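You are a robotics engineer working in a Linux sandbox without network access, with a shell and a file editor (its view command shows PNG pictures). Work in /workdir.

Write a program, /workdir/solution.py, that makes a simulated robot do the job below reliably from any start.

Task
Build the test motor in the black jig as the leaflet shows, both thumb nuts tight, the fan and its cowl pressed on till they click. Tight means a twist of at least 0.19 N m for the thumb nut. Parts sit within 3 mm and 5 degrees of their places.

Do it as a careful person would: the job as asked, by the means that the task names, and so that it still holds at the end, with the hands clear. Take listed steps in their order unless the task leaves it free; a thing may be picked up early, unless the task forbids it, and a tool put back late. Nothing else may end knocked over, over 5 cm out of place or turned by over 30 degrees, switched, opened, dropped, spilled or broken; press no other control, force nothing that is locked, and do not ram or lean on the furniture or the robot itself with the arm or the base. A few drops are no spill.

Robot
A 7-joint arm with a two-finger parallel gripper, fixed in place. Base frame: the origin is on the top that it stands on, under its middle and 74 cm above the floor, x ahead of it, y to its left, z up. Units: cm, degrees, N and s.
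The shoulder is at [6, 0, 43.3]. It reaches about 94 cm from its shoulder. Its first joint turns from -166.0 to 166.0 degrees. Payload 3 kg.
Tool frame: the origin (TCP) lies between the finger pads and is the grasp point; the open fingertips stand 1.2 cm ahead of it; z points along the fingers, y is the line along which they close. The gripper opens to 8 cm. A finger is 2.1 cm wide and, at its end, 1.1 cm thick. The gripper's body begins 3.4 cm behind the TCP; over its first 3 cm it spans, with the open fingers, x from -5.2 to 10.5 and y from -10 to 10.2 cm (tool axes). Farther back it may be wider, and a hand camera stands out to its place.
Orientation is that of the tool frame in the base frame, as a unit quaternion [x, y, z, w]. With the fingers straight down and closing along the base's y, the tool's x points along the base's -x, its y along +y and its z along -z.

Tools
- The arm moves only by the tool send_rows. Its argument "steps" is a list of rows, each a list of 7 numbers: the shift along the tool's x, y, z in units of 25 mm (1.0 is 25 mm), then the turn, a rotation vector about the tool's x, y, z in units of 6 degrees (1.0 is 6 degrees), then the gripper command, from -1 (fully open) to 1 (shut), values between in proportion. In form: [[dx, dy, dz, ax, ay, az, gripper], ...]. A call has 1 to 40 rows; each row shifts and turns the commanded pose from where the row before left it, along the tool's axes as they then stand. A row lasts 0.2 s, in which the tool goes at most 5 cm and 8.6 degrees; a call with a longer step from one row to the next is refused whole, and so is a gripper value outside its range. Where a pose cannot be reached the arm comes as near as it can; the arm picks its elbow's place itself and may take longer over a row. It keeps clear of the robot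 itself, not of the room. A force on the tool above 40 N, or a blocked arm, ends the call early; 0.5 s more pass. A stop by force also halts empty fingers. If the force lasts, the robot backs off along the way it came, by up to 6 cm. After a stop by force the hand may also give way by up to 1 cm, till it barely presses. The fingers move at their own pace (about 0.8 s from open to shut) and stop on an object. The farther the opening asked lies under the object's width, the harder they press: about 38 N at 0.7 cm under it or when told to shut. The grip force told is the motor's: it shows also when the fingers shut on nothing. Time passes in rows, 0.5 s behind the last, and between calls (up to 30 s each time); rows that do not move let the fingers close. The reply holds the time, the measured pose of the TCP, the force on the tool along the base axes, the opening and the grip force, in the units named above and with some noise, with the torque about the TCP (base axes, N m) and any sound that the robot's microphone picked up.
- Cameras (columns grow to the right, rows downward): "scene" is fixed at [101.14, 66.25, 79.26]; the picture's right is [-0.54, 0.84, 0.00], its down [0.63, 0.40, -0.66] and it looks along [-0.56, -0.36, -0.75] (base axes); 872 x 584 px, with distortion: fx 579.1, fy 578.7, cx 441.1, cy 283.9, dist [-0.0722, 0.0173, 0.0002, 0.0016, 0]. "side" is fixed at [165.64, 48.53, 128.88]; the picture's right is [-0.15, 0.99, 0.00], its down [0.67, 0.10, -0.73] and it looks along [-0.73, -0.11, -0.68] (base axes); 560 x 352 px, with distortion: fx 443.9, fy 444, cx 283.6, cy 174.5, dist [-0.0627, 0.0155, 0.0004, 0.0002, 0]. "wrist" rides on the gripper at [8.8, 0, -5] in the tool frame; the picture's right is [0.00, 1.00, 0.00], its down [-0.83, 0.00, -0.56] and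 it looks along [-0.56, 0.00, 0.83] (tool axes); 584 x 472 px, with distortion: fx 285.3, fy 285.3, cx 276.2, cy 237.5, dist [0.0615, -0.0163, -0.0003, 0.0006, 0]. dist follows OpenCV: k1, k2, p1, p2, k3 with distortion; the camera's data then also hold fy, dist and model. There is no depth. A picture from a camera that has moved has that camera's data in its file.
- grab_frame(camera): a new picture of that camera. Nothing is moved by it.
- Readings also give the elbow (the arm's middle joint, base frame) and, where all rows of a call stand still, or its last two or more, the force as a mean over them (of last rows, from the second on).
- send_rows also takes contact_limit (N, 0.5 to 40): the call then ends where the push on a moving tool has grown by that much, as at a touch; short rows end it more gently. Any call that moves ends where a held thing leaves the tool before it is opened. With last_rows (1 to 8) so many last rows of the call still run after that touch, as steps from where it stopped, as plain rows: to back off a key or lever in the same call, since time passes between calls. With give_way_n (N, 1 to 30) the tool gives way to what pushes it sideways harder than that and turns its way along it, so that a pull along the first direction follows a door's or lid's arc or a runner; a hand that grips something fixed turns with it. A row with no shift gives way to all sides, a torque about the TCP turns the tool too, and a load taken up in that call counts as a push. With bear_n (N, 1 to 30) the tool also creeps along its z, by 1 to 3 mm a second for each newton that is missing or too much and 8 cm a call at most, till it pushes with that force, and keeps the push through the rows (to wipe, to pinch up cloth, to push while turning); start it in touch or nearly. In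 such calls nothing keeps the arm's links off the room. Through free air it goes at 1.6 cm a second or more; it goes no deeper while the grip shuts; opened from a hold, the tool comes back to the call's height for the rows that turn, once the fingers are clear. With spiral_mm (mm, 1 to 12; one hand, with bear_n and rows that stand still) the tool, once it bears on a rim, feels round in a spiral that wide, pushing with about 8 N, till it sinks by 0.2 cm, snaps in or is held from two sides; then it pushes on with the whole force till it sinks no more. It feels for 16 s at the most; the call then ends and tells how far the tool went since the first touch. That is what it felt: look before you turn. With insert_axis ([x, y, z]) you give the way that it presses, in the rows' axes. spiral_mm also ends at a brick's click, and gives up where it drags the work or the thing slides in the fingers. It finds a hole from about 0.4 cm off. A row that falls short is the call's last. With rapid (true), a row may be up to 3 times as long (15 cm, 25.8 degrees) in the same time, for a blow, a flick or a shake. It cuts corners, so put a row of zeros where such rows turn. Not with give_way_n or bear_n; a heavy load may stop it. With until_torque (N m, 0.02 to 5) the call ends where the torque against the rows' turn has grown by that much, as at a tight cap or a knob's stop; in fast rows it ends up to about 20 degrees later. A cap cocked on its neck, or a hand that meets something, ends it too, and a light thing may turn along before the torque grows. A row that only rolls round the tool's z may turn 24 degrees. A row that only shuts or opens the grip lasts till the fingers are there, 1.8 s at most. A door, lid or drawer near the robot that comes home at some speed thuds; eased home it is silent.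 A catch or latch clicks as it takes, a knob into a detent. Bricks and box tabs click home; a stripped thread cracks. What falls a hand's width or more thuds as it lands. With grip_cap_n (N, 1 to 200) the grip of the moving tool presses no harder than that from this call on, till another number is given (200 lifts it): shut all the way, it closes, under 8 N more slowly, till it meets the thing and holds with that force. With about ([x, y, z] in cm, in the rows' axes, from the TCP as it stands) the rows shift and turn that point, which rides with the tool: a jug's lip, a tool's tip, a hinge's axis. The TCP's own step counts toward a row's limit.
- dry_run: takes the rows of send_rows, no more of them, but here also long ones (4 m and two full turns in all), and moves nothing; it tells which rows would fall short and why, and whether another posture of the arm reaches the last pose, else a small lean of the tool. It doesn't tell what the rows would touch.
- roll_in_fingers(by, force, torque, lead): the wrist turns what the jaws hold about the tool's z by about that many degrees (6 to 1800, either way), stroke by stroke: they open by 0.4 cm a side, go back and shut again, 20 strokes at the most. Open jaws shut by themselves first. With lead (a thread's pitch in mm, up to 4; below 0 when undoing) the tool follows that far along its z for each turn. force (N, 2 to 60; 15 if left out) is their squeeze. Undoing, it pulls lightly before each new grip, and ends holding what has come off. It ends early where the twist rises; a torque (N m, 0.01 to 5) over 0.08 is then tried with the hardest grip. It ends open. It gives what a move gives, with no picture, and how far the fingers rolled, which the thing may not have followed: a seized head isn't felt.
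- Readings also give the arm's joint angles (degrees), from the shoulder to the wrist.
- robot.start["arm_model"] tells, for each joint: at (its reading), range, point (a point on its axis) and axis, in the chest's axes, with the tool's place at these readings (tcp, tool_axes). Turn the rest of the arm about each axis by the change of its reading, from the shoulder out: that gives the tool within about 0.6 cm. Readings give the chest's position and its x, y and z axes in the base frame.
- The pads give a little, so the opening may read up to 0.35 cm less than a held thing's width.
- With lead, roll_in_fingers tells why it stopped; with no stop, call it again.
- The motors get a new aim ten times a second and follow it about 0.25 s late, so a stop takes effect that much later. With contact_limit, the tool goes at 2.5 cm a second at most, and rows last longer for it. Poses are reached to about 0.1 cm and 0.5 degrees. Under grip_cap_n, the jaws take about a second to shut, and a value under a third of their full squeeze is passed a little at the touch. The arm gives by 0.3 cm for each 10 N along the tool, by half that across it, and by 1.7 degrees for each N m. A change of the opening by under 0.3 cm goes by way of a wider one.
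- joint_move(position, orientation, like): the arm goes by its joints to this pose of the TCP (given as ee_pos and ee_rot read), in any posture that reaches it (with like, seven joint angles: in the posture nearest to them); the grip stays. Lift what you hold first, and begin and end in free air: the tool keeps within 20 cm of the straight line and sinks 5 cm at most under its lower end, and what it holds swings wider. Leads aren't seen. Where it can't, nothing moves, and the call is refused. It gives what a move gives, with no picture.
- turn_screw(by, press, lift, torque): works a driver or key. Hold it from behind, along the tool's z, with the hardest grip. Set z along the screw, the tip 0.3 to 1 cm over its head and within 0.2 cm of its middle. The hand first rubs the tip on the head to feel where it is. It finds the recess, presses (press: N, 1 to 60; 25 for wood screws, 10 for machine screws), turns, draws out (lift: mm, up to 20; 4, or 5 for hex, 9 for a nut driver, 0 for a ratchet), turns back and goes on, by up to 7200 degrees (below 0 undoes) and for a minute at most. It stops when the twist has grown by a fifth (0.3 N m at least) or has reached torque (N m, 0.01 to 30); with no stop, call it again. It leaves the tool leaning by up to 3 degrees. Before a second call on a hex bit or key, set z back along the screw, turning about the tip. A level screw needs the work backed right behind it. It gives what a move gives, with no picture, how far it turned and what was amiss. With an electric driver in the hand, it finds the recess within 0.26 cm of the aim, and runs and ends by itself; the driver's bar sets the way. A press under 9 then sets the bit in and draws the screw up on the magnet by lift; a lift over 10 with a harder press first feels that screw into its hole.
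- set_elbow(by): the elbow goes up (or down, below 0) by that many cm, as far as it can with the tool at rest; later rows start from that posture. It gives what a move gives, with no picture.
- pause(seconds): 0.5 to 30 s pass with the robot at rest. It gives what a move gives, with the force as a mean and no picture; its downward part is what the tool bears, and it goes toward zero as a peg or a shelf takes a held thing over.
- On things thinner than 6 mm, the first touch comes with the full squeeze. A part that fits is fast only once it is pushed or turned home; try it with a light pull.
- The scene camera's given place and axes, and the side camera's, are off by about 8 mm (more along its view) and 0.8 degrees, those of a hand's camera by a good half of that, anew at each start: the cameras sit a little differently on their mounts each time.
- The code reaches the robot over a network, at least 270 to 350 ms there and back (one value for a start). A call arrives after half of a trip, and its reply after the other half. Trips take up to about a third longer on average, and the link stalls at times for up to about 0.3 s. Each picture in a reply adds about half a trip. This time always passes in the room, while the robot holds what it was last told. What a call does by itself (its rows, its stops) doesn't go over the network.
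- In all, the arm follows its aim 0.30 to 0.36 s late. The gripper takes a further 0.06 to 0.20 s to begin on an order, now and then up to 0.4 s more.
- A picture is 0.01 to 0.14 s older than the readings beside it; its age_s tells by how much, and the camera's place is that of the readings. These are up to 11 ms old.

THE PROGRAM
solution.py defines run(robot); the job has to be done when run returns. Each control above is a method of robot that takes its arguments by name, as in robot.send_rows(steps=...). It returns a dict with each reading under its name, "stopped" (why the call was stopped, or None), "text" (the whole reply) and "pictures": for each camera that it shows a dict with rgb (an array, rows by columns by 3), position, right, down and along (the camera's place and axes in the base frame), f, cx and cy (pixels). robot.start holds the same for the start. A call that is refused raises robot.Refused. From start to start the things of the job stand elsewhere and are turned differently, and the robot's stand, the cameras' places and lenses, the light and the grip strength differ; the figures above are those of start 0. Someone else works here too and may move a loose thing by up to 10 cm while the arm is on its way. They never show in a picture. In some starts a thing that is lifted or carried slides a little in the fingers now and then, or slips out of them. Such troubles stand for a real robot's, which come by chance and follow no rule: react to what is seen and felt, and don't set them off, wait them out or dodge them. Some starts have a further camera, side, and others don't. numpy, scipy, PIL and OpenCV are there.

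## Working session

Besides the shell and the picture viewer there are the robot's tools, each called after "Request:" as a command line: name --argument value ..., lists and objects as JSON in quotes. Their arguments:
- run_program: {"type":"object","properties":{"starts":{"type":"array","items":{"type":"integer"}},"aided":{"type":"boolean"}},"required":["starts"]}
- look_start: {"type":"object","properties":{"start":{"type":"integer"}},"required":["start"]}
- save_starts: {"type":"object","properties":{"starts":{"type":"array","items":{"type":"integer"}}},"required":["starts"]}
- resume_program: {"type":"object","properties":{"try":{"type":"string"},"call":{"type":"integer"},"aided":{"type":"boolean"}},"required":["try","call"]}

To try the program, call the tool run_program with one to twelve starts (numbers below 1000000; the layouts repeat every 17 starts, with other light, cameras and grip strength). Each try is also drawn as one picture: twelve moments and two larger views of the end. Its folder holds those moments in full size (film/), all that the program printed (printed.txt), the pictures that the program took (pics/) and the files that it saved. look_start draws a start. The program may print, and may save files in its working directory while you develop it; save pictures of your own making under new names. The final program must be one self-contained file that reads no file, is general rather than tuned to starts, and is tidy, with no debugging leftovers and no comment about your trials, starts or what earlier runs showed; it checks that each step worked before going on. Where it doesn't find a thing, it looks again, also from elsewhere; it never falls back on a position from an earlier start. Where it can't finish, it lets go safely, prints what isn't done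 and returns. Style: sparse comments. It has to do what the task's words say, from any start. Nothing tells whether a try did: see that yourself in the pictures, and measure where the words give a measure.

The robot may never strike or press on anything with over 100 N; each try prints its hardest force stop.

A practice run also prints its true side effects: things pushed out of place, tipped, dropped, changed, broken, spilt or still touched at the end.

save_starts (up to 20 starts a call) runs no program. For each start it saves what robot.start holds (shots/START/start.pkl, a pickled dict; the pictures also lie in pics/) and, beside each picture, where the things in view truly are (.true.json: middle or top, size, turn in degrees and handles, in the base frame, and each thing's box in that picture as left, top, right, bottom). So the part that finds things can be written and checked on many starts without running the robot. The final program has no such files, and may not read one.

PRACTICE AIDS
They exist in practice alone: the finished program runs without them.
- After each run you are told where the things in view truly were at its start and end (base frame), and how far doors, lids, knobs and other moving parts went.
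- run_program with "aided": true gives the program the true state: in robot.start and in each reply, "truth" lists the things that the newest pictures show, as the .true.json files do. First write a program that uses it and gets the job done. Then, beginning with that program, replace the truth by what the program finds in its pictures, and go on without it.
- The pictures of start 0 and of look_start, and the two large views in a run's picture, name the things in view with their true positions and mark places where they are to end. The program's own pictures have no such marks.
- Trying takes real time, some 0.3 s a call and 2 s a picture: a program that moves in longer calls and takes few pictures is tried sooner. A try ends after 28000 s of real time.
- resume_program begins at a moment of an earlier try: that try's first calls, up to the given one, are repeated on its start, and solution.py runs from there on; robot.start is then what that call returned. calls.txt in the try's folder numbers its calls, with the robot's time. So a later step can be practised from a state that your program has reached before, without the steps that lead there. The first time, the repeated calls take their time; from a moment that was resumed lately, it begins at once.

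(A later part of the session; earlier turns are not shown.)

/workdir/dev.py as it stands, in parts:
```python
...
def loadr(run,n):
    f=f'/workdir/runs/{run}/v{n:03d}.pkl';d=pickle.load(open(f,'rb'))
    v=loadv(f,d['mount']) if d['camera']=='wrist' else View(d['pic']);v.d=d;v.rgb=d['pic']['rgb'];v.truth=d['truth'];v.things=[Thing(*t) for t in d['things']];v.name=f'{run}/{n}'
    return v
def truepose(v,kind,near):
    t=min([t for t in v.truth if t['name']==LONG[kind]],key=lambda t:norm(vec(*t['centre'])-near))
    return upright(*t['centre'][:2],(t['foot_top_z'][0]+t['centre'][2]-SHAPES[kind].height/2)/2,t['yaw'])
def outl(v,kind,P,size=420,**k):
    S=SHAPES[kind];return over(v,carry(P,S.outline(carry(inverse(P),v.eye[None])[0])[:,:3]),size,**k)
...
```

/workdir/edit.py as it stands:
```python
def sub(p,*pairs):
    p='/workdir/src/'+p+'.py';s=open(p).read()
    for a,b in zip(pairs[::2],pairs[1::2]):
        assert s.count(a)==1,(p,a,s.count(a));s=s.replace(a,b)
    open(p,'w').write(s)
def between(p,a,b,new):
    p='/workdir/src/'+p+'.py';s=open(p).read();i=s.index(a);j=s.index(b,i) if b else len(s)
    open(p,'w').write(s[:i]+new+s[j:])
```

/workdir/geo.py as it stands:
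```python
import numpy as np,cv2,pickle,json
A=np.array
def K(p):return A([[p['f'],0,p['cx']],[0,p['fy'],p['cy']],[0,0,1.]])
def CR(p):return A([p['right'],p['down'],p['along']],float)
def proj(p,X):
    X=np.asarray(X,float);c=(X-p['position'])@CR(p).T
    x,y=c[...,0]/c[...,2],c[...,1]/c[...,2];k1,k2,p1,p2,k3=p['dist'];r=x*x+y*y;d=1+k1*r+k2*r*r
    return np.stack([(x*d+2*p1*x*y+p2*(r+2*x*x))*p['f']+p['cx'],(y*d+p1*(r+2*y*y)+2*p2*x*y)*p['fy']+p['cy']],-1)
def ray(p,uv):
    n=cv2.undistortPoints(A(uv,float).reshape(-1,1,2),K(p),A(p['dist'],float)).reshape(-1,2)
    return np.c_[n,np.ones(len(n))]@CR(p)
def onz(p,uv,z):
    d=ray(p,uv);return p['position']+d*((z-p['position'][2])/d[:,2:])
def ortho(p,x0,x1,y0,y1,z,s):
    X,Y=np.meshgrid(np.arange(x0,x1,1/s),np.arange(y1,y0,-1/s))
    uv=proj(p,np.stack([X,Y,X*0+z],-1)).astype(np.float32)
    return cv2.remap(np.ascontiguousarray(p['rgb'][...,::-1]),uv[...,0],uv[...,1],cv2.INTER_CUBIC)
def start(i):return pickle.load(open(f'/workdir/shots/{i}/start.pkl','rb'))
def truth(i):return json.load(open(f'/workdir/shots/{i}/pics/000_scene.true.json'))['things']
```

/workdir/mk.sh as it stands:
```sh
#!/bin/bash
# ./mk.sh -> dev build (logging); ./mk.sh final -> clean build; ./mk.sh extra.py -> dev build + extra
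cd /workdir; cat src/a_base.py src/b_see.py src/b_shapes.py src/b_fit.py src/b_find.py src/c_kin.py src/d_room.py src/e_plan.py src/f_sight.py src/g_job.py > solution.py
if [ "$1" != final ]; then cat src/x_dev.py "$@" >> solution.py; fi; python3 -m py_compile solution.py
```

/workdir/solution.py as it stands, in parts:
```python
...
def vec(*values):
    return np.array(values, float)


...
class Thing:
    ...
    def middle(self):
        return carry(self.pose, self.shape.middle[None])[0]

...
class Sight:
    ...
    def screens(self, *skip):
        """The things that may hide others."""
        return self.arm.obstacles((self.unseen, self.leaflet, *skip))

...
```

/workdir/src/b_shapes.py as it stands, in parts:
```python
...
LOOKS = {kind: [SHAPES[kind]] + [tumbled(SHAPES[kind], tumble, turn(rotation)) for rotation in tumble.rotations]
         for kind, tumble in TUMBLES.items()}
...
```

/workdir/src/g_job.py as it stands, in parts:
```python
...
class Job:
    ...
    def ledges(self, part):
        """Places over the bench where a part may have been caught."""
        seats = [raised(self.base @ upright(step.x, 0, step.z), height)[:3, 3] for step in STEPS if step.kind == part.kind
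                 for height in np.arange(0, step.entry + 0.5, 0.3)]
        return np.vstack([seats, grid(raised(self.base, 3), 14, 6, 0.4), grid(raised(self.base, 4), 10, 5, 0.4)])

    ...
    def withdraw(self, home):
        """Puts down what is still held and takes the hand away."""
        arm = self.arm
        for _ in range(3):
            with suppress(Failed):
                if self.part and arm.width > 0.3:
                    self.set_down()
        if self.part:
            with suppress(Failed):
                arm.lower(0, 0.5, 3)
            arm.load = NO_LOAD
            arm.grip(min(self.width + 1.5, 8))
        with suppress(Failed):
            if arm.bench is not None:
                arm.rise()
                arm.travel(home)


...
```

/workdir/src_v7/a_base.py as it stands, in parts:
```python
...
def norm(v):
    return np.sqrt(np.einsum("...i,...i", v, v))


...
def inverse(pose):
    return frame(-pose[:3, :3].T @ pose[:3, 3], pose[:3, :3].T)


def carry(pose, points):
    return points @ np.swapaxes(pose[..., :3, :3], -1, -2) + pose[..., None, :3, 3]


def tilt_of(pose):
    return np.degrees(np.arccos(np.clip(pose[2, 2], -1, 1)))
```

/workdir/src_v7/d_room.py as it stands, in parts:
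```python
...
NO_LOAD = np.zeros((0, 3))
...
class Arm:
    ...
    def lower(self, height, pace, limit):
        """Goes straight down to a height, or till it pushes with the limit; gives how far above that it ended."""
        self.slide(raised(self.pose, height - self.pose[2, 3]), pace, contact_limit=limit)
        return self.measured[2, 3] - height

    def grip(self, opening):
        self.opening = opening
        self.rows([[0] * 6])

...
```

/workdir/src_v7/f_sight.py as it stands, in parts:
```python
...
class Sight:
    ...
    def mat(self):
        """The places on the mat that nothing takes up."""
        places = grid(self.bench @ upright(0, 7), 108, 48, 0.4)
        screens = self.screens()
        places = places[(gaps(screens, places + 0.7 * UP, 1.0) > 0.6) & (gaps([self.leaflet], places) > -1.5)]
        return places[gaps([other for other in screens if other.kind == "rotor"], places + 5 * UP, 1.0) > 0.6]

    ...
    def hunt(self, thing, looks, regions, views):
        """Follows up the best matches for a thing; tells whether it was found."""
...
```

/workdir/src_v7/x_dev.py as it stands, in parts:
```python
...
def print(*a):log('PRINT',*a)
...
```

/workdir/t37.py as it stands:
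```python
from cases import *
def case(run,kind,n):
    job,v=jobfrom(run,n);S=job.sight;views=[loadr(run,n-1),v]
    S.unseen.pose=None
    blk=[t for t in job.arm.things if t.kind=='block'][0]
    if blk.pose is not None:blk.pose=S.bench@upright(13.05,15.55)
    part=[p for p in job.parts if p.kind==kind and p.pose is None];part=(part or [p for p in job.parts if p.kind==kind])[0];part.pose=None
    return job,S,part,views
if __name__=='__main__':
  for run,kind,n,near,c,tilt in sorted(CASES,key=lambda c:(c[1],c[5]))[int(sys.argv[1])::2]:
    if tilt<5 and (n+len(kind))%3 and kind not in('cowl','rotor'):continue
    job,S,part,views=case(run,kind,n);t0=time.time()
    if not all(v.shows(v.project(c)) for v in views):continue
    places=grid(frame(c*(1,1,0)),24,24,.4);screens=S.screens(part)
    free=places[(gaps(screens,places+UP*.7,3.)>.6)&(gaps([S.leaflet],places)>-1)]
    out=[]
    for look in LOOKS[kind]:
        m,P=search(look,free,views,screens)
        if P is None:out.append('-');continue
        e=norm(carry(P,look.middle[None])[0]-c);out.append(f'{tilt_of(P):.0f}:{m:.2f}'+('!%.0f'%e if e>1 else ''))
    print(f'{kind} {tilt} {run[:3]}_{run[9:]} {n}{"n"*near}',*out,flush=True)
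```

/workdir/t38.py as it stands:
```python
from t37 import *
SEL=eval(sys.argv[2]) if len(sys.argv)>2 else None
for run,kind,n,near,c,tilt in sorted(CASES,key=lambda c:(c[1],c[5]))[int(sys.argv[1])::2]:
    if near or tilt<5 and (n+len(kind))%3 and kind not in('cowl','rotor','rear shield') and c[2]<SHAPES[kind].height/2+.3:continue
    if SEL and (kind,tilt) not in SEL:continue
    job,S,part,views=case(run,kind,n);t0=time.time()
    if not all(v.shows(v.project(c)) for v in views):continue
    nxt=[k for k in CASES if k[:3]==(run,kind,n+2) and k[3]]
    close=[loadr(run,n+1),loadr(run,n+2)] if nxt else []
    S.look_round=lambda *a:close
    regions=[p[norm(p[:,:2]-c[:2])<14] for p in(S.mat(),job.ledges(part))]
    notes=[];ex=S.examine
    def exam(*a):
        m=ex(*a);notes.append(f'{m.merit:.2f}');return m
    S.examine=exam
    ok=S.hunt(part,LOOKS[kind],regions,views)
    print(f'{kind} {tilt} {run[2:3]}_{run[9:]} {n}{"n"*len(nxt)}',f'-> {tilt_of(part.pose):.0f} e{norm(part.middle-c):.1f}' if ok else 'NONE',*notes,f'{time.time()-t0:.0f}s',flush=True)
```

```bash
cd /workdir; export OMP_NUM_THREADS=1 OPENBLAS_NUM_THREADS=1; cat > ed_tmp.py <<'EOF'
from edit import *
sub('g_job','''        if self.part:
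            with suppress(Failed):
                arm.lower(0, 0.5, 3)
            arm.load = NO_LOAD
            arm.grip(min(self.width + 1.5, 8))
''','''        with suppress(Failed):
            if self.part and arm.width > 0.3:
                arm.lower(0, 0.5, 3)
        if self.part:
            arm.load = NO_LOAD
            arm.grip(min(self.width + 1.5, 8))
''')
EOF
python3 ed_tmp.py; S="[('rear shield',t) for t in range(181)]"; (CASES=cases27.pkl timeout 200 python3 t38.py 0 "$S" > /tmp/b0.txt 2>&1 & CASES=cases27.pkl timeout 200 python3 t38.py 1 "$S" > /tmp/b1.txt 2>&1; wait); cat /tmp/b0.txt /tmp/b1.txt; (timeout 150 python3 t40.py 6 6 > /tmp/b0.txt 2>&1 & timeout 150 python3 t40.py 6 1 > /tmp/b1.txt 2>&1; wait); cat /tmp/b0.txt /tmp/b1.txt | cut -c1-200
```

```text
rear shield 0 7_1 267n NONE 0.09 0.09 0.04 185s
rear shield 0 9_73 68 -> 0 e0.1 8s
rear shield 0 9_76 33 -> 0 e0.1 9s
rear shield 0 0_85 27 -> 0 e0.1 6s
rear shield 0 4_113 86 -> 0 e0.1 4s
rear shield 0 4_114 83 -> 0 e0.1 5s
rear shield 0 4_116 112n -> 79 e4.9 0.17 79s
rear shield 0 6_127 23 -> 0 e0.1 7s
rear shield 22 7_10 201 -> 22 e0.2 0.52 53s
rear shield 1 6/6 2.1s
   ['0/w2.4(0, 0, 1.5)>0/t180', '-52/w2.4(0, 0, 1.5)>70/t58']
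   ['0/w2.4(0, 0, 1.5)>0/t180', '-52/w2.4(0, 0, 1.5)>70/t58']
rear shield 2 6/6 3.8s
   ['0/w1.55(0, 0, 2.0)>34/t56']
   ['-30/w1.55(0, 0, 2.0)>34/t56']
bearing 1 5/6 4.0s
   ['clear1', '15/w1.2(-0.55, 20, 1.5)>10/t88', '-42/w2.6(0, 0, 1.5)>22/t26']
   ['-42/w2.6(0, 0, 1.5)>22/t26']
   FAIL n5 L15 touch True at [-8.8 -3.2  1.3] ['nograsp']
```

```bash
cd /workdir; export OMP_NUM_THREADS=1 OPENBLAS_NUM_THREADS=1; cat > t82.py <<'EOF'
from t37 import *
want=eval(sys.argv[1])
LOOKS['rear shield'].pop()
for run,kind,n,near,c,tilt in CASES:
    if near or kind!='rear shield' or n!=want:continue
    job,S,part,views=case(run,kind,n);t0=time.time();print(run,n,c,carry(inverse(S.bench),c[None]))
    nxt=[k for k in CASES if k[:3]==(run,kind,n+2) and k[3]]
    close=[loadr(run,n+1),loadr(run,n+2)] if nxt else []
    S.look_round=lambda *a:close
    regions=[p[norm(p[:,:2]-c[:2])<14] for p in(S.mat(),job.ledges(part))]
    ok=S.hunt(part,LOOKS[kind],regions,views)
    print(f'-> {tilt_of(part.pose):.0f} e{norm(part.middle-c):.1f}' if ok else 'NONE',f'{time.time()-t0:.0f}s',flush=True)
EOF
(CASES=cases27.pkl timeout 150 python3 t82.py 267 > /tmp/b0.txt 2>&1 & CASES=cases27.pkl timeout 150 python3 t82.py 112 > /tmp/b1.txt 2>&1; wait); cat /tmp/b0.txt /tmp/b1.txt
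```

```text
027_start1 267 [62.2  5.5  0.8] [[-12.158  10.538   0.8  ]]
NONE 45s
034_start116 112 [50.  26.   3.8] [[0.016 0.029 3.8  ]]
NONE 6s
```

```bash
cd /workdir; export OMP_NUM_THREADS=1 OPENBLAS_NUM_THREADS=1; cat > t83.py <<'EOF'
from t37 import *
job,S,part,views=case('027_start1','rear shield',267);c=vec(62.2,5.5,.8)
print([(t.kind,t.middle.round(1),round(tilt_of(t.pose))) for t in S.screens(part) if norm(t.middle-c)<12])
print([(t['name'],t['centre'],t.get('tilt')) for t in views[1].truth if norm(vec(*t['centre'])-c)<12])
P=truepose(views[1],'rear shield',c)
cv2.imwrite('v/a.png',np.hstack([outl(v,'rear shield',P,400) for v in views+[loadr('027_start1',268)]]))
EOF
CASES=cases27.pkl python3 t83.py; ./mk.sh final; rm -rf src_v8; cp -r src src_v8; awk 'length>130' solution.py | wc -l
```

```text
[('front shield', array([62.3,  5.7,  5. ]), 2), ('fan', array([67.8, 14. ,  1. ]), 0)]
[('front end shield', [65.5, 14.0, 1.6], 107), ('ball bearing', [64.9, 11.3, 1.3], 90), ('rear end shield', [62.2, 5.5, 0.8], 0), ('cooling fan', [67.8, 14.1, 1.0], 0)]
0
```

View /workdir/v/a.png

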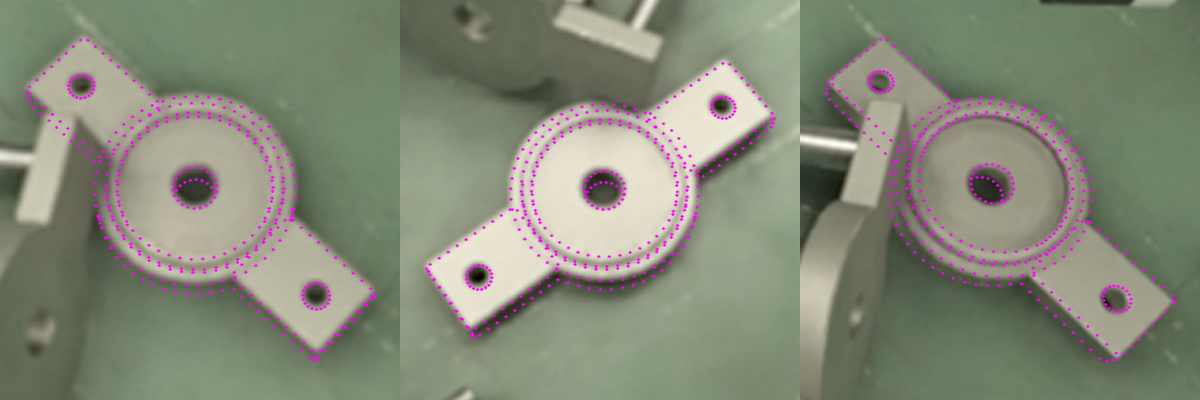

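Request:
run_program --starts '[315,316,317,318,319,320,321,322,323]'

```text
start 315: the program ran to its end; ended at 1178 s after 397 calls; force stops 0; side effects: none; picture: runs/042_start315/film.png
truly, at the start (base frame, cm): front end shield middle [78.9, -10.2, 4.7], turned 92.0 degrees; ball bearing middle [88.4, 1.5, 0.6], turned 45.0 degrees; wound stator middle [64.7, -8.9, 2.5], turned 151.0 degrees; motor rotor middle [66.3, -18.1, 5.7], turned -164.0 degrees; ball bearing middle [37.7, -6.7, 0.6], turned -99.0 degrees; housing ring middle [89.5, -12.9, 3.1], turned -18.0 degrees; rear end shield middle [53.5, -16.6, 0.8], turned -11.0 degrees; thumb nut middle [20.7, -17.9, 1.5], turned 159.0 degrees; thumb nut middle [56.7, 3.9, 1.5], turned 120.0 degrees; cooling fan middle [41.6, -14.2, 1.0], turned 179.0 degrees; fan cowl middle [44.5, 5.8, 1.5], turned 4.0 degrees; magnifying glass middle [24.0, -40.0, 0.9], turned 165.0 degrees; leaflet middle [68.5, -41.9, 13.3], turned 175.0 degrees
truly, at the end (base frame, cm): front end shield middle [50.0, -4.0, 7.7], turned 179.0 degrees; ball bearing middle [50.0, -4.0, 4.4], turned 5.0 degrees; wound stator middle [50.0, -4.0, 6.5], turned -160.0 degrees; motor rotor middle [50.0, -4.0, 7.3], turned -155.0 degrees; ball bearing middle [50.0, -4.0, 9.8], turned -79.0 degrees; housing ring middle [50.1, -4.0, 7.1], turned -119.0 degrees; rear end shield middle [50.0, -4.0, 10.7], turned -1.0 degrees; thumb nut middle [45.4, -4.0, 12.7], turned 165.0 degrees; thumb nut middle [54.6, -4.0, 12.7], turned -145.0 degrees; cooling fan middle [50.0, -4.0, 12.6], turned 179.0 degrees; fan cowl middle [50.0, -4.0, 12.7], turned 124.0 degrees; magnifying glass middle [24.0, -40.0, 0.9],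 turned 165.0 degrees; leaflet middle [68.5, -41.9, 13.3], turned 175.0 degrees

start 316: the program ran to its end; ended at 1055 s after 386 calls; force stops 0; side effects: none; picture: runs/042_start316/film.png
truly, at the start (base frame, cm): front end shield middle [37.7, -27.9, 4.7], turned 34.0 degrees; ball bearing middle [22.3, -41.8, 0.6], turned -124.0 degrees; wound stator middle [6.0, -28.9, 2.5], turned 61.0 degrees; motor rotor middle [46.0, -50.9, 5.7], turned 2.0 degrees; ball bearing middle [23.6, -24.7, 0.6], turned -167.0 degrees; housing ring middle [18.8, -30.2, 3.1], turned -60.0 degrees; rear end shield middle [37.0, -56.2, 0.8], turned -31.0 degrees; thumb nut middle [50.2, -58.8, 1.5], turned 148.0 degrees; thumb nut middle [45.2, -65.9, 1.5], turned 42.0 degrees; cooling fan middle [64.0, -52.6, 1.0], turned 121.0 degrees; fan cowl middle [61.7, -39.1, 1.5], turned -153.0 degrees; leaflet middle [41.0, -0.7, 13.3], turned -47.0 degrees
truly, at the end (base frame, cm): front end shield middle [31.1, -39.6, 7.7], turned 135.0 degrees; ball bearing middle [31.1, -39.6, 4.4], turned -151.0 degrees; wound stator middle [31.1, -39.6, 6.5], turned 67.0 degrees; motor rotor middle [31.1, -39.7, 7.3], turned -3.0 degrees; ball bearing middle [31.1, -39.6, 9.8], turned 158.0 degrees; housing ring middle [31.1, -39.6, 7.1], turned -55.0 degrees; rear end shield middle [31.1, -39.6, 10.7], turned -45.0 degrees; thumb nut middle [34.4, -42.9, 12.7], turned 101.0 degrees; thumb nut middle [27.9, -36.3, 12.7], turned -5.0 degrees; cooling fan middle [31.1, -39.7, 12.6], turned 26.0 degrees; fan cowl middle [31.1, -39.6, 12.7], turned -178.0 degrees; leaflet middle [41.0, -0.7, 13.3], turned -47.0 degrees

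start 317: the program ran to its end; ended at 1431 s after 491 calls; force stops 0; side effects: none; picture: runs/042_start317/film.png
truly, at the start (base frame, cm): front end shield middle [43.2, -49.4, 4.7], turned -27.0 degrees; ball bearing middle [46.2, -40.8, 0.6], turned -136.0 degrees; wound stator middle [70.3, -48.9, 2.5], turned 20.0 degrees; motor rotor middle [28.6, -16.1, 5.7], turned -158.0 degrees; ball bearing middle [66.5, -36.2, 0.6], turned -51.0 degrees; housing ring middle [62.5, -22.4, 3.1], turned -16.0 degrees; rear end shield middle [26.4, -6.1, 0.8], turned 28.0 degrees; thumb nut middle [39.2, -3.7, 1.5], turned -28.0 degrees; thumb nut middle [25.4, -26.9, 1.5], turned -92.0 degrees; cooling fan middle [10.9, 11.9, 1.0], turned 130.0 degrees; fan cowl middle [24.3, 10.7, 1.5], turned 58.0 degrees; leaflet middle [18.8, -50.2, 13.3], turned 138.0 degrees; magnifying glass middle [-4.2, -24.0, 0.9], turned 120.0 degrees
truly, at the end (base frame, cm): front end shield middle [39.6, -17.0, 7.7], turned -45.0 degrees; ball bearing middle [39.6, -17.0, 9.8], turned -121.0 degrees; wound stator middle [39.6, -17.0, 6.5], turned -113.0 degrees; motor rotor middle [39.6, -17.0, 7.3], turned -154.0 degrees; ball bearing middle [39.6, -17.0, 4.4], turned 164.0 degrees; housing ring middle [39.6, -17.0, 7.1], turned -22.0 degrees; rear end shield middle [39.6, -17.0, 10.7], turned 135.0 degrees; thumb nut middle [42.8, -20.3, 12.7], turned -127.0 degrees; thumb nut middle [36.4, -13.7, 12.7], turned -144.0 degrees; cooling fan middle [39.6, -17.0, 12.6], turned -164.0 degrees; fan cowl middle [39.6, -17.0, 12.7], turned -27.0 degrees; leaflet middle [18.8, -50.2, 13.3], turned 138.0 degrees; magnifying glass middle [-4.2, -24.0, 0.9],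 turned 120.0 degrees
Trying again: the part slipped out of the fingers.

start 318: the program ran to its end; ended at 1338 s after 455 calls; force stops 0; side effects: none; picture: runs/042_start318/film.png
truly, at the start (base frame, cm): front end shield middle [50.6, 15.4, 4.7], turned 2.0 degrees; ball bearing middle [85.9, 13.3, 0.6], turned 65.0 degrees; wound stator middle [52.5, 37.5, 2.5], turned 165.0 degrees; motor rotor middle [55.9, 5.8, 5.7], turned 81.0 degrees; ball bearing middle [63.6, 34.6, 0.6], turned -23.0 degrees; housing ring middle [75.0, 18.7, 3.1], turned 130.0 degrees; rear end shield middle [33.8, 27.2, 0.8], turned -116.0 degrees; thumb nut middle [70.2, 31.4, 1.5], turned 51.0 degrees; thumb nut middle [39.6, 37.2, 1.5], turned -119.0 degrees; cooling fan middle [9.0, 18.2, 1.0], turned 5.0 degrees; fan cowl middle [35.8, 2.5, 1.5], turned -177.0 degrees
truly, at the end (base frame, cm): front end shield middle [50.0, 26.1, 7.7], turned 0.0 degrees; ball bearing middle [49.9, 26.1, 4.4], turned 49.0 degrees; wound stator middle [50.0, 26.1, 6.5], turned 85.0 degrees; motor rotor middle [49.9, 26.1, 7.3], turned 113.0 degrees; ball bearing middle [49.9, 26.1, 9.8], turned -43.0 degrees; housing ring middle [50.0, 26.1, 7.1], turned 131.0 degrees; rear end shield middle [50.0, 26.1, 10.7], turned 180.0 degrees; thumb nut middle [45.4, 26.1, 12.7], turned -61.0 degrees; thumb nut middle [54.6, 26.1, 12.7], turned 143.0 degrees; cooling fan middle [49.9, 26.1, 12.6], turned -80.0 degrees; fan cowl middle [50.0, 26.1, 12.7], turned 137.0 degrees
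Trying again: the part slipped out of the fingers.

start 319: the program ran to its end; ended at 1098 s after 375 calls; force stops 0; side effects: none; picture: runs/042_start319/film.png
truly, at the start (base frame, cm): front end shield middle [50.5, 24.6, 4.7], turned 24.0 degrees; ball bearing middle [46.8, 44.5, 0.6], turned 26.0 degrees; wound stator middle [59.2, 62.9, 2.5], turned 116.0 degrees; motor rotor middle [46.1, 10.2, 5.7], turned -42.0 degrees; ball bearing middle [54.8, 41.2, 0.6], turned 0.0 degrees; housing ring middle [64.2, 44.5, 3.1], turned 96.0 degrees; rear end shield middle [25.1, 7.8, 0.8], turned 76.0 degrees; thumb nut middle [31.7, -3.8, 1.5], turned -169.0 degrees; thumb nut middle [34.8, 17.3, 1.5], turned 86.0 degrees; cooling fan middle [20.0, 26.5, 1.0], turned -3.0 degrees; fan cowl middle [40.2, 0.3, 1.5], turned -154.0 degrees; magnifying glass middle [45.3, -11.3, 0.9], turned -150.0 degrees
truly, at the end (base frame, cm): front end shield middle [38.2, 32.5, 7.7], turned 44.0 degrees; ball bearing middle [38.2, 32.5, 4.4], turned 72.0 degrees; wound stator middle [38.2, 32.5, 6.5], turned -42.0 degrees; motor rotor middle [38.2, 32.5, 7.3], turned 4.0 degrees; ball bearing middle [38.2, 32.5, 9.8], turned 46.0 degrees; housing ring middle [38.2, 32.5, 7.1], turned 112.0 degrees; rear end shield middle [38.2, 32.5, 10.7], turned 44.0 degrees; thumb nut middle [34.9, 29.3, 12.7], turned -180.0 degrees; thumb nut middle [41.5, 35.7, 12.7], turned 17.0 degrees; cooling fan middle [38.2, 32.5, 12.6], turned -139.0 degrees; fan cowl middle [38.2, 32.5, 12.7], turned -120.0 degrees; magnifying glass middle [45.3, -11.3, 0.9], turned -150.0 degrees

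start 320: the program ran to its end; ended at 1222 s after 429 calls; force stops 0; side effects: none; picture: runs/042_start320/film.png
truly, at the start (base frame, cm): front end shield middle [73.8, 15.3, 4.7], turned -60.0 degrees; ball bearing middle [60.5, 37.6, 0.6], turned -63.0 degrees; wound stator middle [83.9, 19.6, 2.5], turned -65.0 degrees; motor rotor middle [32.5, 35.3, 5.7], turned -165.0 degrees; ball bearing middle [55.5, 18.5, 0.6], turned 138.0 degrees; housing ring middle [61.2, 4.8, 3.1], turned 59.0 degrees; rear end shield middle [18.9, 30.2, 0.8], turned -28.0 degrees; thumb nut middle [35.3, 20.1, 1.5], turned 166.0 degrees; thumb nut middle [47.9, 13.8, 1.5], turned 57.0 degrees; cooling fan middle [12.3, 17.0, 1.0], turned 171.0 degrees; fan cowl middle [50.1, 5.6, 1.5], turned 114.0 degrees; leaflet middle [60.0, -13.1, 13.3], turned -177.0 degrees
truly, at the end (base frame, cm): front end shield middle [50.0, 26.0, 7.7], turned -1.0 degrees; ball bearing middle [50.0, 26.0, 4.4], turned -76.0 degrees; wound stator middle [50.1, 26.0, 6.5], turned 164.0 degrees; motor rotor middle [50.0, 25.9, 7.3], turned 174.0 degrees; ball bearing middle [50.0, 26.0, 9.8], turned 98.0 degrees; housing ring middle [50.1, 26.0, 7.1], turned 68.0 degrees; rear end shield middle [50.1, 26.0, 10.7], turned -1.0 degrees; thumb nut middle [54.6, 26.0, 12.7], turned 104.0 degrees; thumb nut middle [45.4, 26.0, 12.7], turned -17.0 degrees; cooling fan middle [50.0, 25.9, 12.6], turned 151.0 degrees; fan cowl middle [50.1, 26.0, 12.7], turned 103.0 degrees; leaflet middle [60.0, -13.1, 13.3], turned -177.0 degrees

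start 321: the program ran to its end; ended at 1066 s after 360 calls; force stops 0; side effects: none; picture: runs/042_start321/film.png
truly, at the start (base frame, cm): front end shield middle [30.2, 46.6, 4.7], turned 86.0 degrees; ball bearing middle [34.7, 11.0, 0.6], turned 113.0 degrees; wound stator middle [21.1, 39.4, 2.5], turned 100.0 degrees; motor rotor middle [23.1, 29.4, 5.7], turned 141.0 degrees; ball bearing middle [24.4, 23.2, 0.6], turned -169.0 degrees; housing ring middle [39.0, 17.0, 3.1], turned 39.0 degrees; rear end shield middle [65.7, 48.6, 0.8], turned -69.0 degrees; thumb nut middle [39.2, 40.5, 1.5], turned 4.0 degrees; thumb nut middle [55.6, 59.5, 1.5], turned -130.0 degrees; cooling fan middle [49.0, 58.1, 1.0], turned -126.0 degrees; fan cowl middle [39.8, 62.6, 1.5], turned 107.0 degrees; leaflet middle [2.0, 49.7, 13.3], turned 46.0 degrees
truly, at the end (base frame, cm): front end shield middle [39.6, 31.0, 7.7], turned 45.0 degrees; ball bearing middle [39.6, 31.1, 4.4], turned -30.0 degrees; wound stator middle [39.6, 31.1, 6.5], turned 14.0 degrees; motor rotor middle [39.6, 31.1, 7.3], turned 127.0 degrees; ball bearing middle [39.6, 31.1, 9.8], turned -143.0 degrees; housing ring middle [39.6, 31.1, 7.1], turned 54.0 degrees; rear end shield middle [39.6, 31.1, 10.7], turned -135.0 degrees; thumb nut middle [42.8, 34.3, 12.7], turned 37.0 degrees; thumb nut middle [36.3, 27.8, 12.7], turned 171.0 degrees; cooling fan middle [39.6, 31.1, 12.6], turned -140.0 degrees; fan cowl middle [39.6, 31.1, 12.7], turned 93.0 degrees; leaflet middle [2.0, 49.7, 13.3], turned 46.0 degrees

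start 322: the program ran to its end; ended at 1118 s after 399 calls; force stops 0; side effects: none; picture: runs/042_start322/film.png
truly, at the start (base frame, cm): front end shield middle [56.4, -56.2, 4.7], turned 146.0 degrees; ball bearing middle [46.6, -57.8, 0.6], turned 82.0 degrees; wound stator middle [36.1, -68.8, 2.5], turned 155.0 degrees; motor rotor middle [13.8, -31.4, 5.7], turned -27.0 degrees; ball bearing middle [47.4, -50.4, 0.6], turned -21.0 degrees; housing ring middle [45.6, -40.4, 3.1], turned 127.0 degrees; rear end shield middle [2.6, -21.8, 0.8], turned 177.0 degrees; thumb nut middle [20.5, -28.9, 1.5], turned 26.0 degrees; thumb nut middle [35.3, -27.6, 1.5], turned 15.0 degrees; cooling fan middle [27.8, -22.1, 1.0], turned 86.0 degrees; fan cowl middle [22.7, -49.0, 1.5], turned 160.0 degrees; leaflet middle [15.4, -77.3, 13.3], turned 135.0 degrees; magnifying glass middle [-11.3, -45.3, 0.9], turned 120.0 degrees
truly, at the end (base frame, cm): front end shield middle [32.6, -38.2, 7.7], turned 135.0 degrees; ball bearing middle [32.6, -38.2, 4.4], turned 150.0 degrees; wound stator middle [32.6, -38.2, 6.5], turned 128.0 degrees; motor rotor middle [32.6, -38.2, 7.3], turned -11.0 degrees; ball bearing middle [32.6, -38.2, 9.8], turned -105.0 degrees; housing ring middle [32.7, -38.2, 7.1], turned 133.0 degrees; rear end shield middle [32.6, -38.2, 10.7], turned 135.0 degrees; thumb nut middle [29.4, -34.9, 12.7], turned -12.0 degrees; thumb nut middle [35.9, -41.4, 12.7], turned 86.0 degrees; cooling fan middle [32.6, -38.2, 12.6], turned 90.0 degrees; fan cowl middle [32.6, -38.2, 12.7], turned 155.0 degrees; leaflet middle [15.4, -77.3, 13.3], turned 135.0 degrees; magnifying glass middle [-11.3, -45.3, 0.9], turned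 120.0 degrees
Trying again: the part slipped out of the fingers.

start 323: the program ran to its end; ended at 1540 s after 575 calls; force stops 0; side effects: none; picture: runs/042_start323/film.png
truly, at the start (base frame, cm): front end shield middle [32.0, 41.6, 4.7], turned 47.0 degrees; ball bearing middle [14.6, 2.9, 0.6], turned 13.0 degrees; wound stator middle [20.8, 33.5, 2.5], turned 15.0 degrees; motor rotor middle [44.8, 18.9, 5.7], turned 28.0 degrees; ball bearing middle [28.1, 24.1, 0.6], turned -167.0 degrees; housing ring middle [20.3, 22.2, 3.1], turned -136.0 degrees; rear end shield middle [67.2, 55.5, 0.8], turned -130.0 degrees; thumb nut middle [28.0, 52.3, 1.5], turned 26.0 degrees; thumb nut middle [51.7, 35.9, 1.5], turned 139.0 degrees; cooling fan middle [54.5, 44.1, 1.0], turned 175.0 degrees; fan cowl middle [48.1, 60.8, 1.5], turned 16.0 degrees; leaflet middle [-0.8, 43.8, 13.3], turned 47.0 degrees
truly, at the end (base frame, cm): front end shield middle [39.6, 31.1, 7.7], turned 44.0 degrees; ball bearing middle [39.6, 31.1, 9.8], turned 132.0 degrees; wound stator middle [39.6, 31.1, 6.5], turned -56.0 degrees; motor rotor middle [39.6, 31.1, 7.3], turned 43.0 degrees; ball bearing middle [39.6, 31.1, 4.4], turned -30.0 degrees; housing ring middle [39.6, 31.2, 7.1], turned -66.0 degrees; rear end shield middle [39.6, 31.1, 10.7], turned -136.0 degrees; thumb nut middle [42.9, 34.3, 12.7], turned -72.0 degrees; thumb nut middle [36.3, 27.9, 12.7], turned -170.0 degrees; cooling fan middle [39.6, 31.1, 12.6], turned 169.0 degrees; fan cowl middle [39.6, 31.1, 12.7], turned 1.0 degrees; leaflet middle [-0.8, 43.8, 13.3], turned 47.0 degrees
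Trying again: the part slipped out of the fingers.
Trying again: the part slipped out of the fingers.
```

View /workdir/runs/042_start323/film.png

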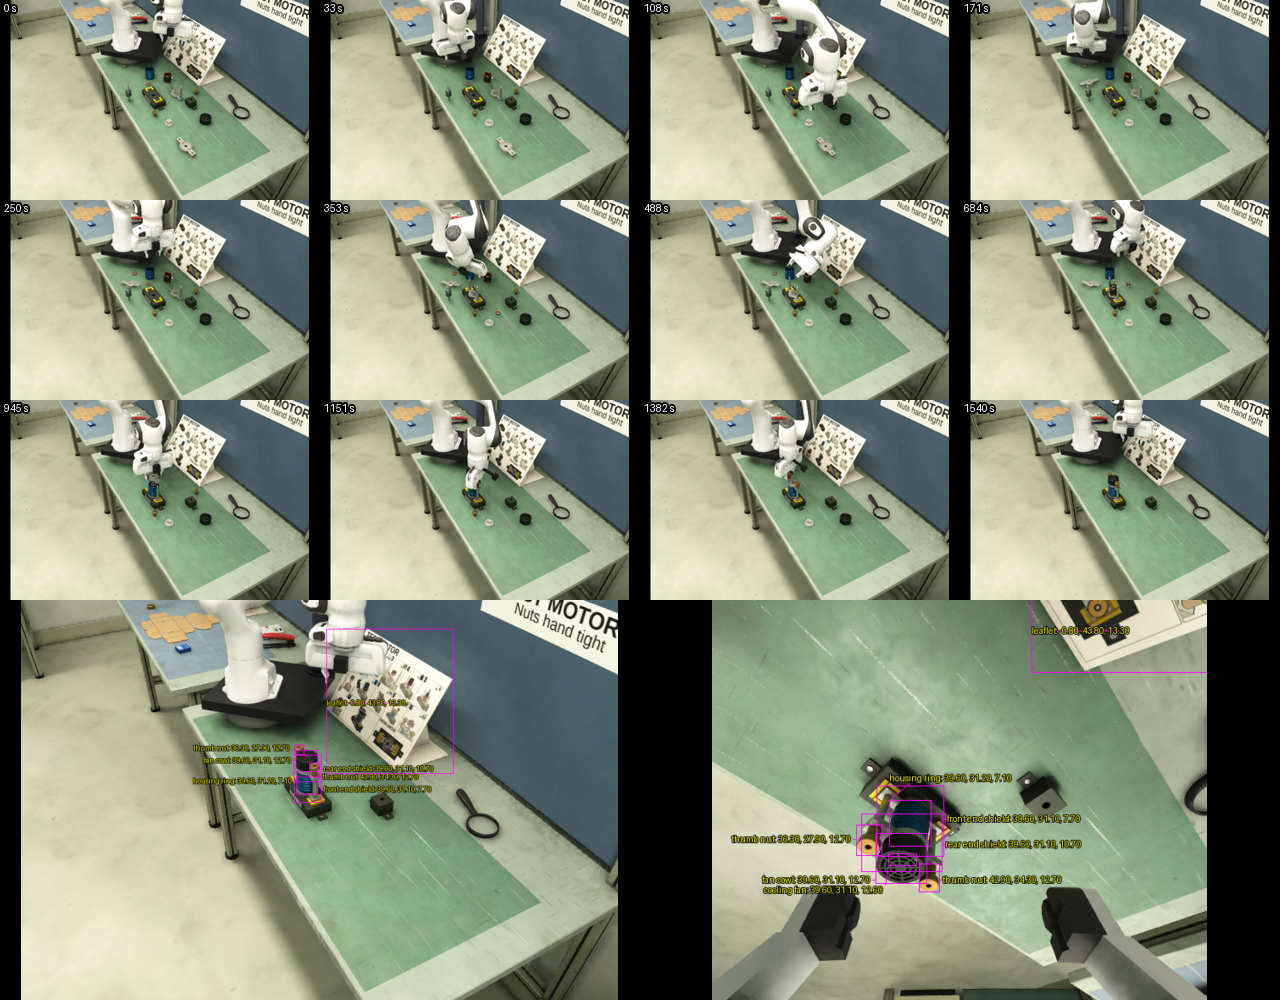

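```bash
cd /workdir; cmp solution.py runs/042_start323/solution.py && echo same
```

```text
same
```

Request:
run_program --starts '[324,325,326,327,328,329,330,331]'

```text
start 324: the simulator could not run this start; take another

start 325: the program ran to its end; ended at 2511 s after 875 calls; force stops 4, the hardest at 72 N; side effects: none; picture: runs/043_start325/film.png
truly, at the start (base frame, cm): front end shield middle [76.4, -19.5, 4.7], turned -11.0 degrees; ball bearing middle [57.4, -17.3, 0.6], turned 138.0 degrees; wound stator middle [61.6, 5.9, 2.5], turned -162.0 degrees; motor rotor middle [42.6, -13.5, 5.7], turned 51.0 degrees; ball bearing middle [34.4, 2.1, 0.6], turned -163.0 degrees; housing ring middle [84.2, -5.4, 3.1], turned -174.0 degrees; rear end shield middle [13.5, -22.8, 0.8], turned -169.0 degrees; thumb nut middle [56.0, -11.2, 1.5], turned -93.0 degrees; thumb nut middle [29.2, 1.1, 1.5], turned 122.0 degrees; cooling fan middle [23.5, 7.2, 1.0], turned 152.0 degrees; fan cowl middle [32.3, -6.8, 1.5], turned 11.0 degrees
truly, at the end (base frame, cm): front end shield middle [68.2, -20.2, 2.8], turned 122.0 degrees; ball bearing middle [65.5, -22.0, 2.8], turned -58.0 degrees; wound stator middle [68.0, -20.4, 2.7], turned -57.0 degrees; motor rotor middle [67.9, -20.4, 2.7], turned -57.0 degrees; ball bearing middle [70.0, -19.0, 2.8], turned -57.0 degrees; housing ring middle [67.8, -20.6, 2.7], turned -58.0 degrees; rear end shield middle [70.8, -18.6, 2.8], turned 122.0 degrees; thumb nut middle [70.0, -13.7, 3.7], turned -58.0 degrees; thumb nut middle [74.8, -21.3, 1.9], turned 122.0 degrees; cooling fan middle [67.8, -6.3, 1.0], turned -34.0 degrees; fan cowl middle [32.3, -6.8, 1.5],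 turned 11.0 degrees
Trying again: the part slipped out of the fingers.
Trying again: the nut slid in the fingers.
Trying again: the nut could not be taken.
Trying again: the nut could not be taken.
Trying again: the nut could not be taken.
Trying again: the nut slid in the fingers.
Not done: nut, fan, cowl (a move was stopped: the force on the tool passed its limit at 45 N (the readings are from after the stop); the commanded pose is now the measured one).

start 326: the program ran to its end; ended at 1148 s after 423 calls; force stops 0; side effects: none; picture: runs/043_start326/film.png
truly, at the start (base frame, cm): front end shield middle [28.5, -2.7, 4.7], turned -79.0 degrees; ball bearing middle [37.5, -10.5, 0.6], turned 139.0 degrees; wound stator middle [41.9, -4.5, 2.5], turned 180.0 degrees; motor rotor middle [59.6, -11.1, 5.7], turned 75.0 degrees; ball bearing middle [59.6, 25.4, 0.6], turned -4.0 degrees; housing ring middle [45.3, 18.2, 3.1], turned -171.0 degrees; rear end shield middle [74.7, 24.5, 0.8], turned -178.0 degrees; thumb nut middle [90.1, 2.5, 1.5], turned -109.0 degrees; thumb nut middle [50.6, -3.5, 1.5], turned 158.0 degrees; cooling fan middle [72.3, 13.7, 1.0], turned 147.0 degrees; fan cowl middle [69.7, 5.4, 1.5], turned 1.0 degrees; leaflet middle [30.5, 34.4, 13.3], turned 3.0 degrees
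truly, at the end (base frame, cm): front end shield middle [49.9, 3.9, 7.7], turned 0.0 degrees; ball bearing middle [50.0, 3.9, 4.4], turned 108.0 degrees; wound stator middle [49.9, 3.9, 6.5], turned 140.0 degrees; motor rotor middle [50.0, 3.9, 7.3], turned 95.0 degrees; ball bearing middle [50.0, 3.9, 9.8], turned 86.0 degrees; housing ring middle [50.0, 3.9, 7.1], turned 170.0 degrees; rear end shield middle [50.0, 3.9, 10.7], turned 180.0 degrees; thumb nut middle [54.5, 3.9, 12.7], turned -2.0 degrees; thumb nut middle [45.3, 4.0, 12.7], turned 70.0 degrees; cooling fan middle [50.0, 3.9, 12.6], turned 146.0 degrees; fan cowl middle [50.0, 3.9, 12.7], turned -10.0 degrees; leaflet middle [30.5, 34.4, 13.3], turned 3.0 degrees

start 327: the program ran to its end; ended at 1126 s after 396 calls; force stops 0; side effects: none; picture: runs/043_start327/film.png
truly, at the start (base frame, cm): front end shield middle [49.8, 16.0, 4.7], turned -25.0 degrees; ball bearing middle [27.2, 33.1, 0.6], turned 134.0 degrees; wound stator middle [36.5, 43.6, 2.5], turned -175.0 degrees; motor rotor middle [21.0, -15.9, 5.7], turned -41.0 degrees; ball bearing middle [44.8, 32.5, 0.6], turned 153.0 degrees; housing ring middle [47.4, 47.0, 3.1], turned 57.0 degrees; rear end shield middle [30.5, -7.3, 0.8], turned -158.0 degrees; thumb nut middle [32.9, 13.3, 1.5], turned -3.0 degrees; thumb nut middle [39.8, 20.5, 1.5], turned 173.0 degrees; cooling fan middle [17.4, 9.2, 1.0], turned 137.0 degrees; fan cowl middle [39.2, 10.1, 1.5], turned -52.0 degrees; leaflet middle [65.7, 4.8, 13.3], turned -138.0 degrees
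truly, at the end (base frame, cm): front end shield middle [31.1, 25.4, 7.7], turned 44.0 degrees; ball bearing middle [31.1, 25.4, 9.8], turned -70.0 degrees; wound stator middle [31.1, 25.4, 6.5], turned 130.0 degrees; motor rotor middle [31.1, 25.4, 7.3], turned 84.0 degrees; ball bearing middle [31.1, 25.4, 4.4], turned -62.0 degrees; housing ring middle [31.1, 25.4, 7.1], turned 62.0 degrees; rear end shield middle [31.1, 25.4, 10.7], turned -135.0 degrees; thumb nut middle [27.8, 22.2, 12.7], turned -93.0 degrees; thumb nut middle [34.4, 28.7, 12.7], turned 52.0 degrees; cooling fan middle [31.1, 25.4, 12.6], turned -178.0 degrees; fan cowl middle [31.1, 25.4, 12.7], turned -27.0 degrees; leaflet middle [65.7, 4.8, 13.3], turned -138.0 degrees

start 328: the program ran to its end; ended at 1488 s after 517 calls; force stops 0; side effects: none; picture: runs/043_start328/film.png
truly, at the start (base frame, cm): front end shield middle [54.2, 25.4, 4.7], turned 11.0 degrees; ball bearing middle [50.6, 60.1, 0.6], turned -15.0 degrees; wound stator middle [63.1, 39.1, 2.5], turned -169.0 degrees; motor rotor middle [51.0, 12.8, 5.7], turned -92.0 degrees; ball bearing middle [34.7, 18.9, 0.6], turned -72.0 degrees; housing ring middle [56.6, 53.6, 3.1], turned -76.0 degrees; rear end shield middle [34.7, 41.9, 0.8], turned 32.0 degrees; thumb nut middle [15.5, 15.5, 1.5], turned -78.0 degrees; thumb nut middle [20.9, 29.9, 1.5], turned -161.0 degrees; cooling fan middle [5.6, 15.1, 1.0], turned 9.0 degrees; fan cowl middle [24.2, 7.7, 1.5], turned 17.0 degrees; leaflet middle [69.8, 11.0, 13.3], turned -134.0 degrees; magnifying glass middle [45.3, -11.3, 0.9], turned -150.0 degrees
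truly, at the end (base frame, cm): front end shield middle [38.1, 32.5, 7.7], turned 45.0 degrees; ball bearing middle [38.1, 32.5, 4.4], turned -30.0 degrees; wound stator middle [38.1, 32.5, 6.5], turned 157.0 degrees; motor rotor middle [38.1, 32.5, 7.3], turned -107.0 degrees; ball bearing middle [38.1, 32.5, 9.8], turned -86.0 degrees; housing ring middle [38.1, 32.5, 7.1], turned -81.0 degrees; rear end shield middle [38.1, 32.5, 10.7], turned -135.0 degrees; thumb nut middle [41.4, 35.7, 12.7], turned 45.0 degrees; thumb nut middle [34.9, 29.2, 12.7], turned -98.0 degrees; cooling fan middle [38.1, 32.5, 12.6], turned 67.0 degrees; fan cowl middle [38.1, 32.5, 12.7], turned 44.0 degrees; leaflet middle [69.8, 11.0, 13.3], turned -134.0 degrees; magnifying glass middle [45.3, -11.3, 0.9], turned -150.0 degrees
Trying again: the part slipped out of the fingers.
Trying again: the part slipped out of the fingers.

start 329: the program ran to its end; ended at 1191 s after 449 calls; force stops 0; side effects: none; picture: runs/043_start329/film.png
truly, at the start (base frame, cm): front end shield middle [42.8, 14.7, 4.7], turned -133.0 degrees; ball bearing middle [37.7, -14.2, 0.6], turned -66.0 degrees; wound stator middle [27.5, -3.8, 2.5], turned 9.0 degrees; motor rotor middle [74.3, 8.8, 5.7], turned -15.0 degrees; ball bearing middle [49.1, -7.9, 0.6], turned 14.0 degrees; housing ring middle [31.3, 6.9, 3.1], turned -176.0 degrees; rear end shield middle [70.6, 19.4, 0.8], turned 132.0 degrees; thumb nut middle [63.5, -5.7, 1.5], turned -151.0 degrees; thumb nut middle [59.5, 3.0, 1.5], turned 23.0 degrees; cooling fan middle [72.2, -11.0, 1.0], turned -105.0 degrees; fan cowl middle [86.0, 7.9, 1.5], turned -28.0 degrees
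truly, at the end (base frame, cm): front end shield middle [45.1, -1.0, 7.7], turned 180.0 degrees; ball bearing middle [45.1, -1.0, 4.4], turned -103.0 degrees; wound stator middle [45.1, -1.1, 6.5], turned -70.0 degrees; motor rotor middle [45.1, -1.0, 7.3], turned -24.0 degrees; ball bearing middle [45.1, -1.0, 9.8], turned -105.0 degrees; housing ring middle [45.0, -1.0, 7.1], turned 144.0 degrees; rear end shield middle [45.1, -1.0, 10.7], turned 0.0 degrees; thumb nut middle [49.7, -1.1, 12.7], turned 155.0 degrees; thumb nut middle [40.5, -1.0, 12.7], turned -38.0 degrees; cooling fan middle [45.1, -1.0, 12.6], turned -104.0 degrees; fan cowl middle [45.1, -1.0, 12.7], turned -178.0 degrees

start 330: the program ran to its end; ended at 1196 s after 449 calls; force stops 0; side effects: none; picture: runs/043_start330/film.png
truly, at the start (base frame, cm): front end shield middle [78.5, 9.8, 4.7], turned 151.0 degrees; ball bearing middle [85.2, -3.5, 0.6], turned 4.0 degrees; wound stator middle [76.9, -3.8, 2.5], turned -29.0 degrees; motor rotor middle [62.1, -10.1, 5.7], turned 164.0 degrees; ball bearing middle [62.7, -19.6, 0.6], turned -174.0 degrees; housing ring middle [67.0, -26.3, 3.1], turned -94.0 degrees; rear end shield middle [32.3, -5.9, 0.8], turned 19.0 degrees; thumb nut middle [15.3, 3.9, 1.5], turned -5.0 degrees; thumb nut middle [28.0, 8.3, 1.5], turned -68.0 degrees; cooling fan middle [34.1, 5.8, 1.0], turned -84.0 degrees; fan cowl middle [27.9, -24.5, 1.5], turned 19.0 degrees
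truly, at the end (base frame, cm): front end shield middle [50.0, -4.0, 7.7], turned 179.0 degrees; ball bearing middle [50.0, -4.0, 9.8], turned 166.0 degrees; wound stator middle [50.0, -4.0, 6.5], turned -122.0 degrees; motor rotor middle [50.0, -4.0, 7.3], turned -176.0 degrees; ball bearing middle [50.0, -4.0, 4.4], turned 85.0 degrees; housing ring middle [50.0, -4.0, 7.1], turned 6.0 degrees; rear end shield middle [50.0, -4.0, 10.7], turned -1.0 degrees; thumb nut middle [54.6, -4.0, 12.7], turned 3.0 degrees; thumb nut middle [45.4, -4.0, 12.7], turned -70.0 degrees; cooling fan middle [50.0, -4.0, 12.6], turned -104.0 degrees; fan cowl middle [50.0, -4.0, 12.7], turned 59.0 degrees

start 331: the program ran to its end; ended at 1310 s after 327 calls; force stops 0; side effects: tm rear on the floor; picture: runs/043_start331/film.png
truly, at the start (base frame, cm): front end shield middle [57.7, -8.6, 4.7], turned 21.0 degrees; ball bearing middle [68.3, 0.5, 0.6], turned 108.0 degrees; wound stator middle [76.4, 15.2, 2.5], turned 130.0 degrees; motor rotor middle [43.7, -2.1, 5.7], turned 44.0 degrees; ball bearing middle [34.0, 7.5, 0.6], turned -178.0 degrees; housing ring middle [81.1, -6.4, 3.1], turned -100.0 degrees; rear end shield middle [50.7, 14.6, 0.8], turned -2.0 degrees; thumb nut middle [12.4, 11.4, 1.5], turned -162.0 degrees; thumb nut middle [29.3, 6.2, 1.5], turned 130.0 degrees; cooling fan middle [38.6, 13.3, 1.0], turned -98.0 degrees; fan cowl middle [27.2, -12.9, 1.5], turned 104.0 degrees; leaflet middle [67.3, -30.7, 13.3], turned 179.0 degrees
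truly, at the end (base frame, cm): front end shield middle [57.7, -8.6, 4.7], turned 21.0 degrees; ball bearing middle [68.3, 0.5, 0.6], turned 108.0 degrees; wound stator middle [76.4, 15.2, 2.5], turned 130.0 degrees; motor rotor middle [43.7, -2.1, 5.7], turned 44.0 degrees; ball bearing middle [34.0, 7.5, 0.6], turned -178.0 degrees; housing ring middle [81.1, -6.4, 3.1], turned -100.0 degrees; rear end shield middle [73.8, 36.1, -73.2], turned -103.0 degrees; thumb nut middle [12.4, 11.4, 1.5], turned -162.0 degrees; thumb nut middle [29.3, 6.2, 1.5], turned 130.0 degrees; cooling fan middle [38.6, 13.3, 1.0], turned -98.0 degrees; fan cowl middle [27.2, -12.9, 1.5], turned 104.0 degrees; leaflet middle [67.3, -30.7, 13.3], turned 179.0 degrees
Trying again: the rear shield slid in the fingers.
Trying again: the part slipped out of the fingers.
Trying again: the part slipped out of the fingers.
Trying again: the rear shield was not found.
Trying again: the rear shield was not found.
Trying again: the rear shield was not found.
Not done: front shield, bearing, stator, rotor, bearing, housing, rear shield, nut, nut, fan, cowl (the rear shield was not found).
```

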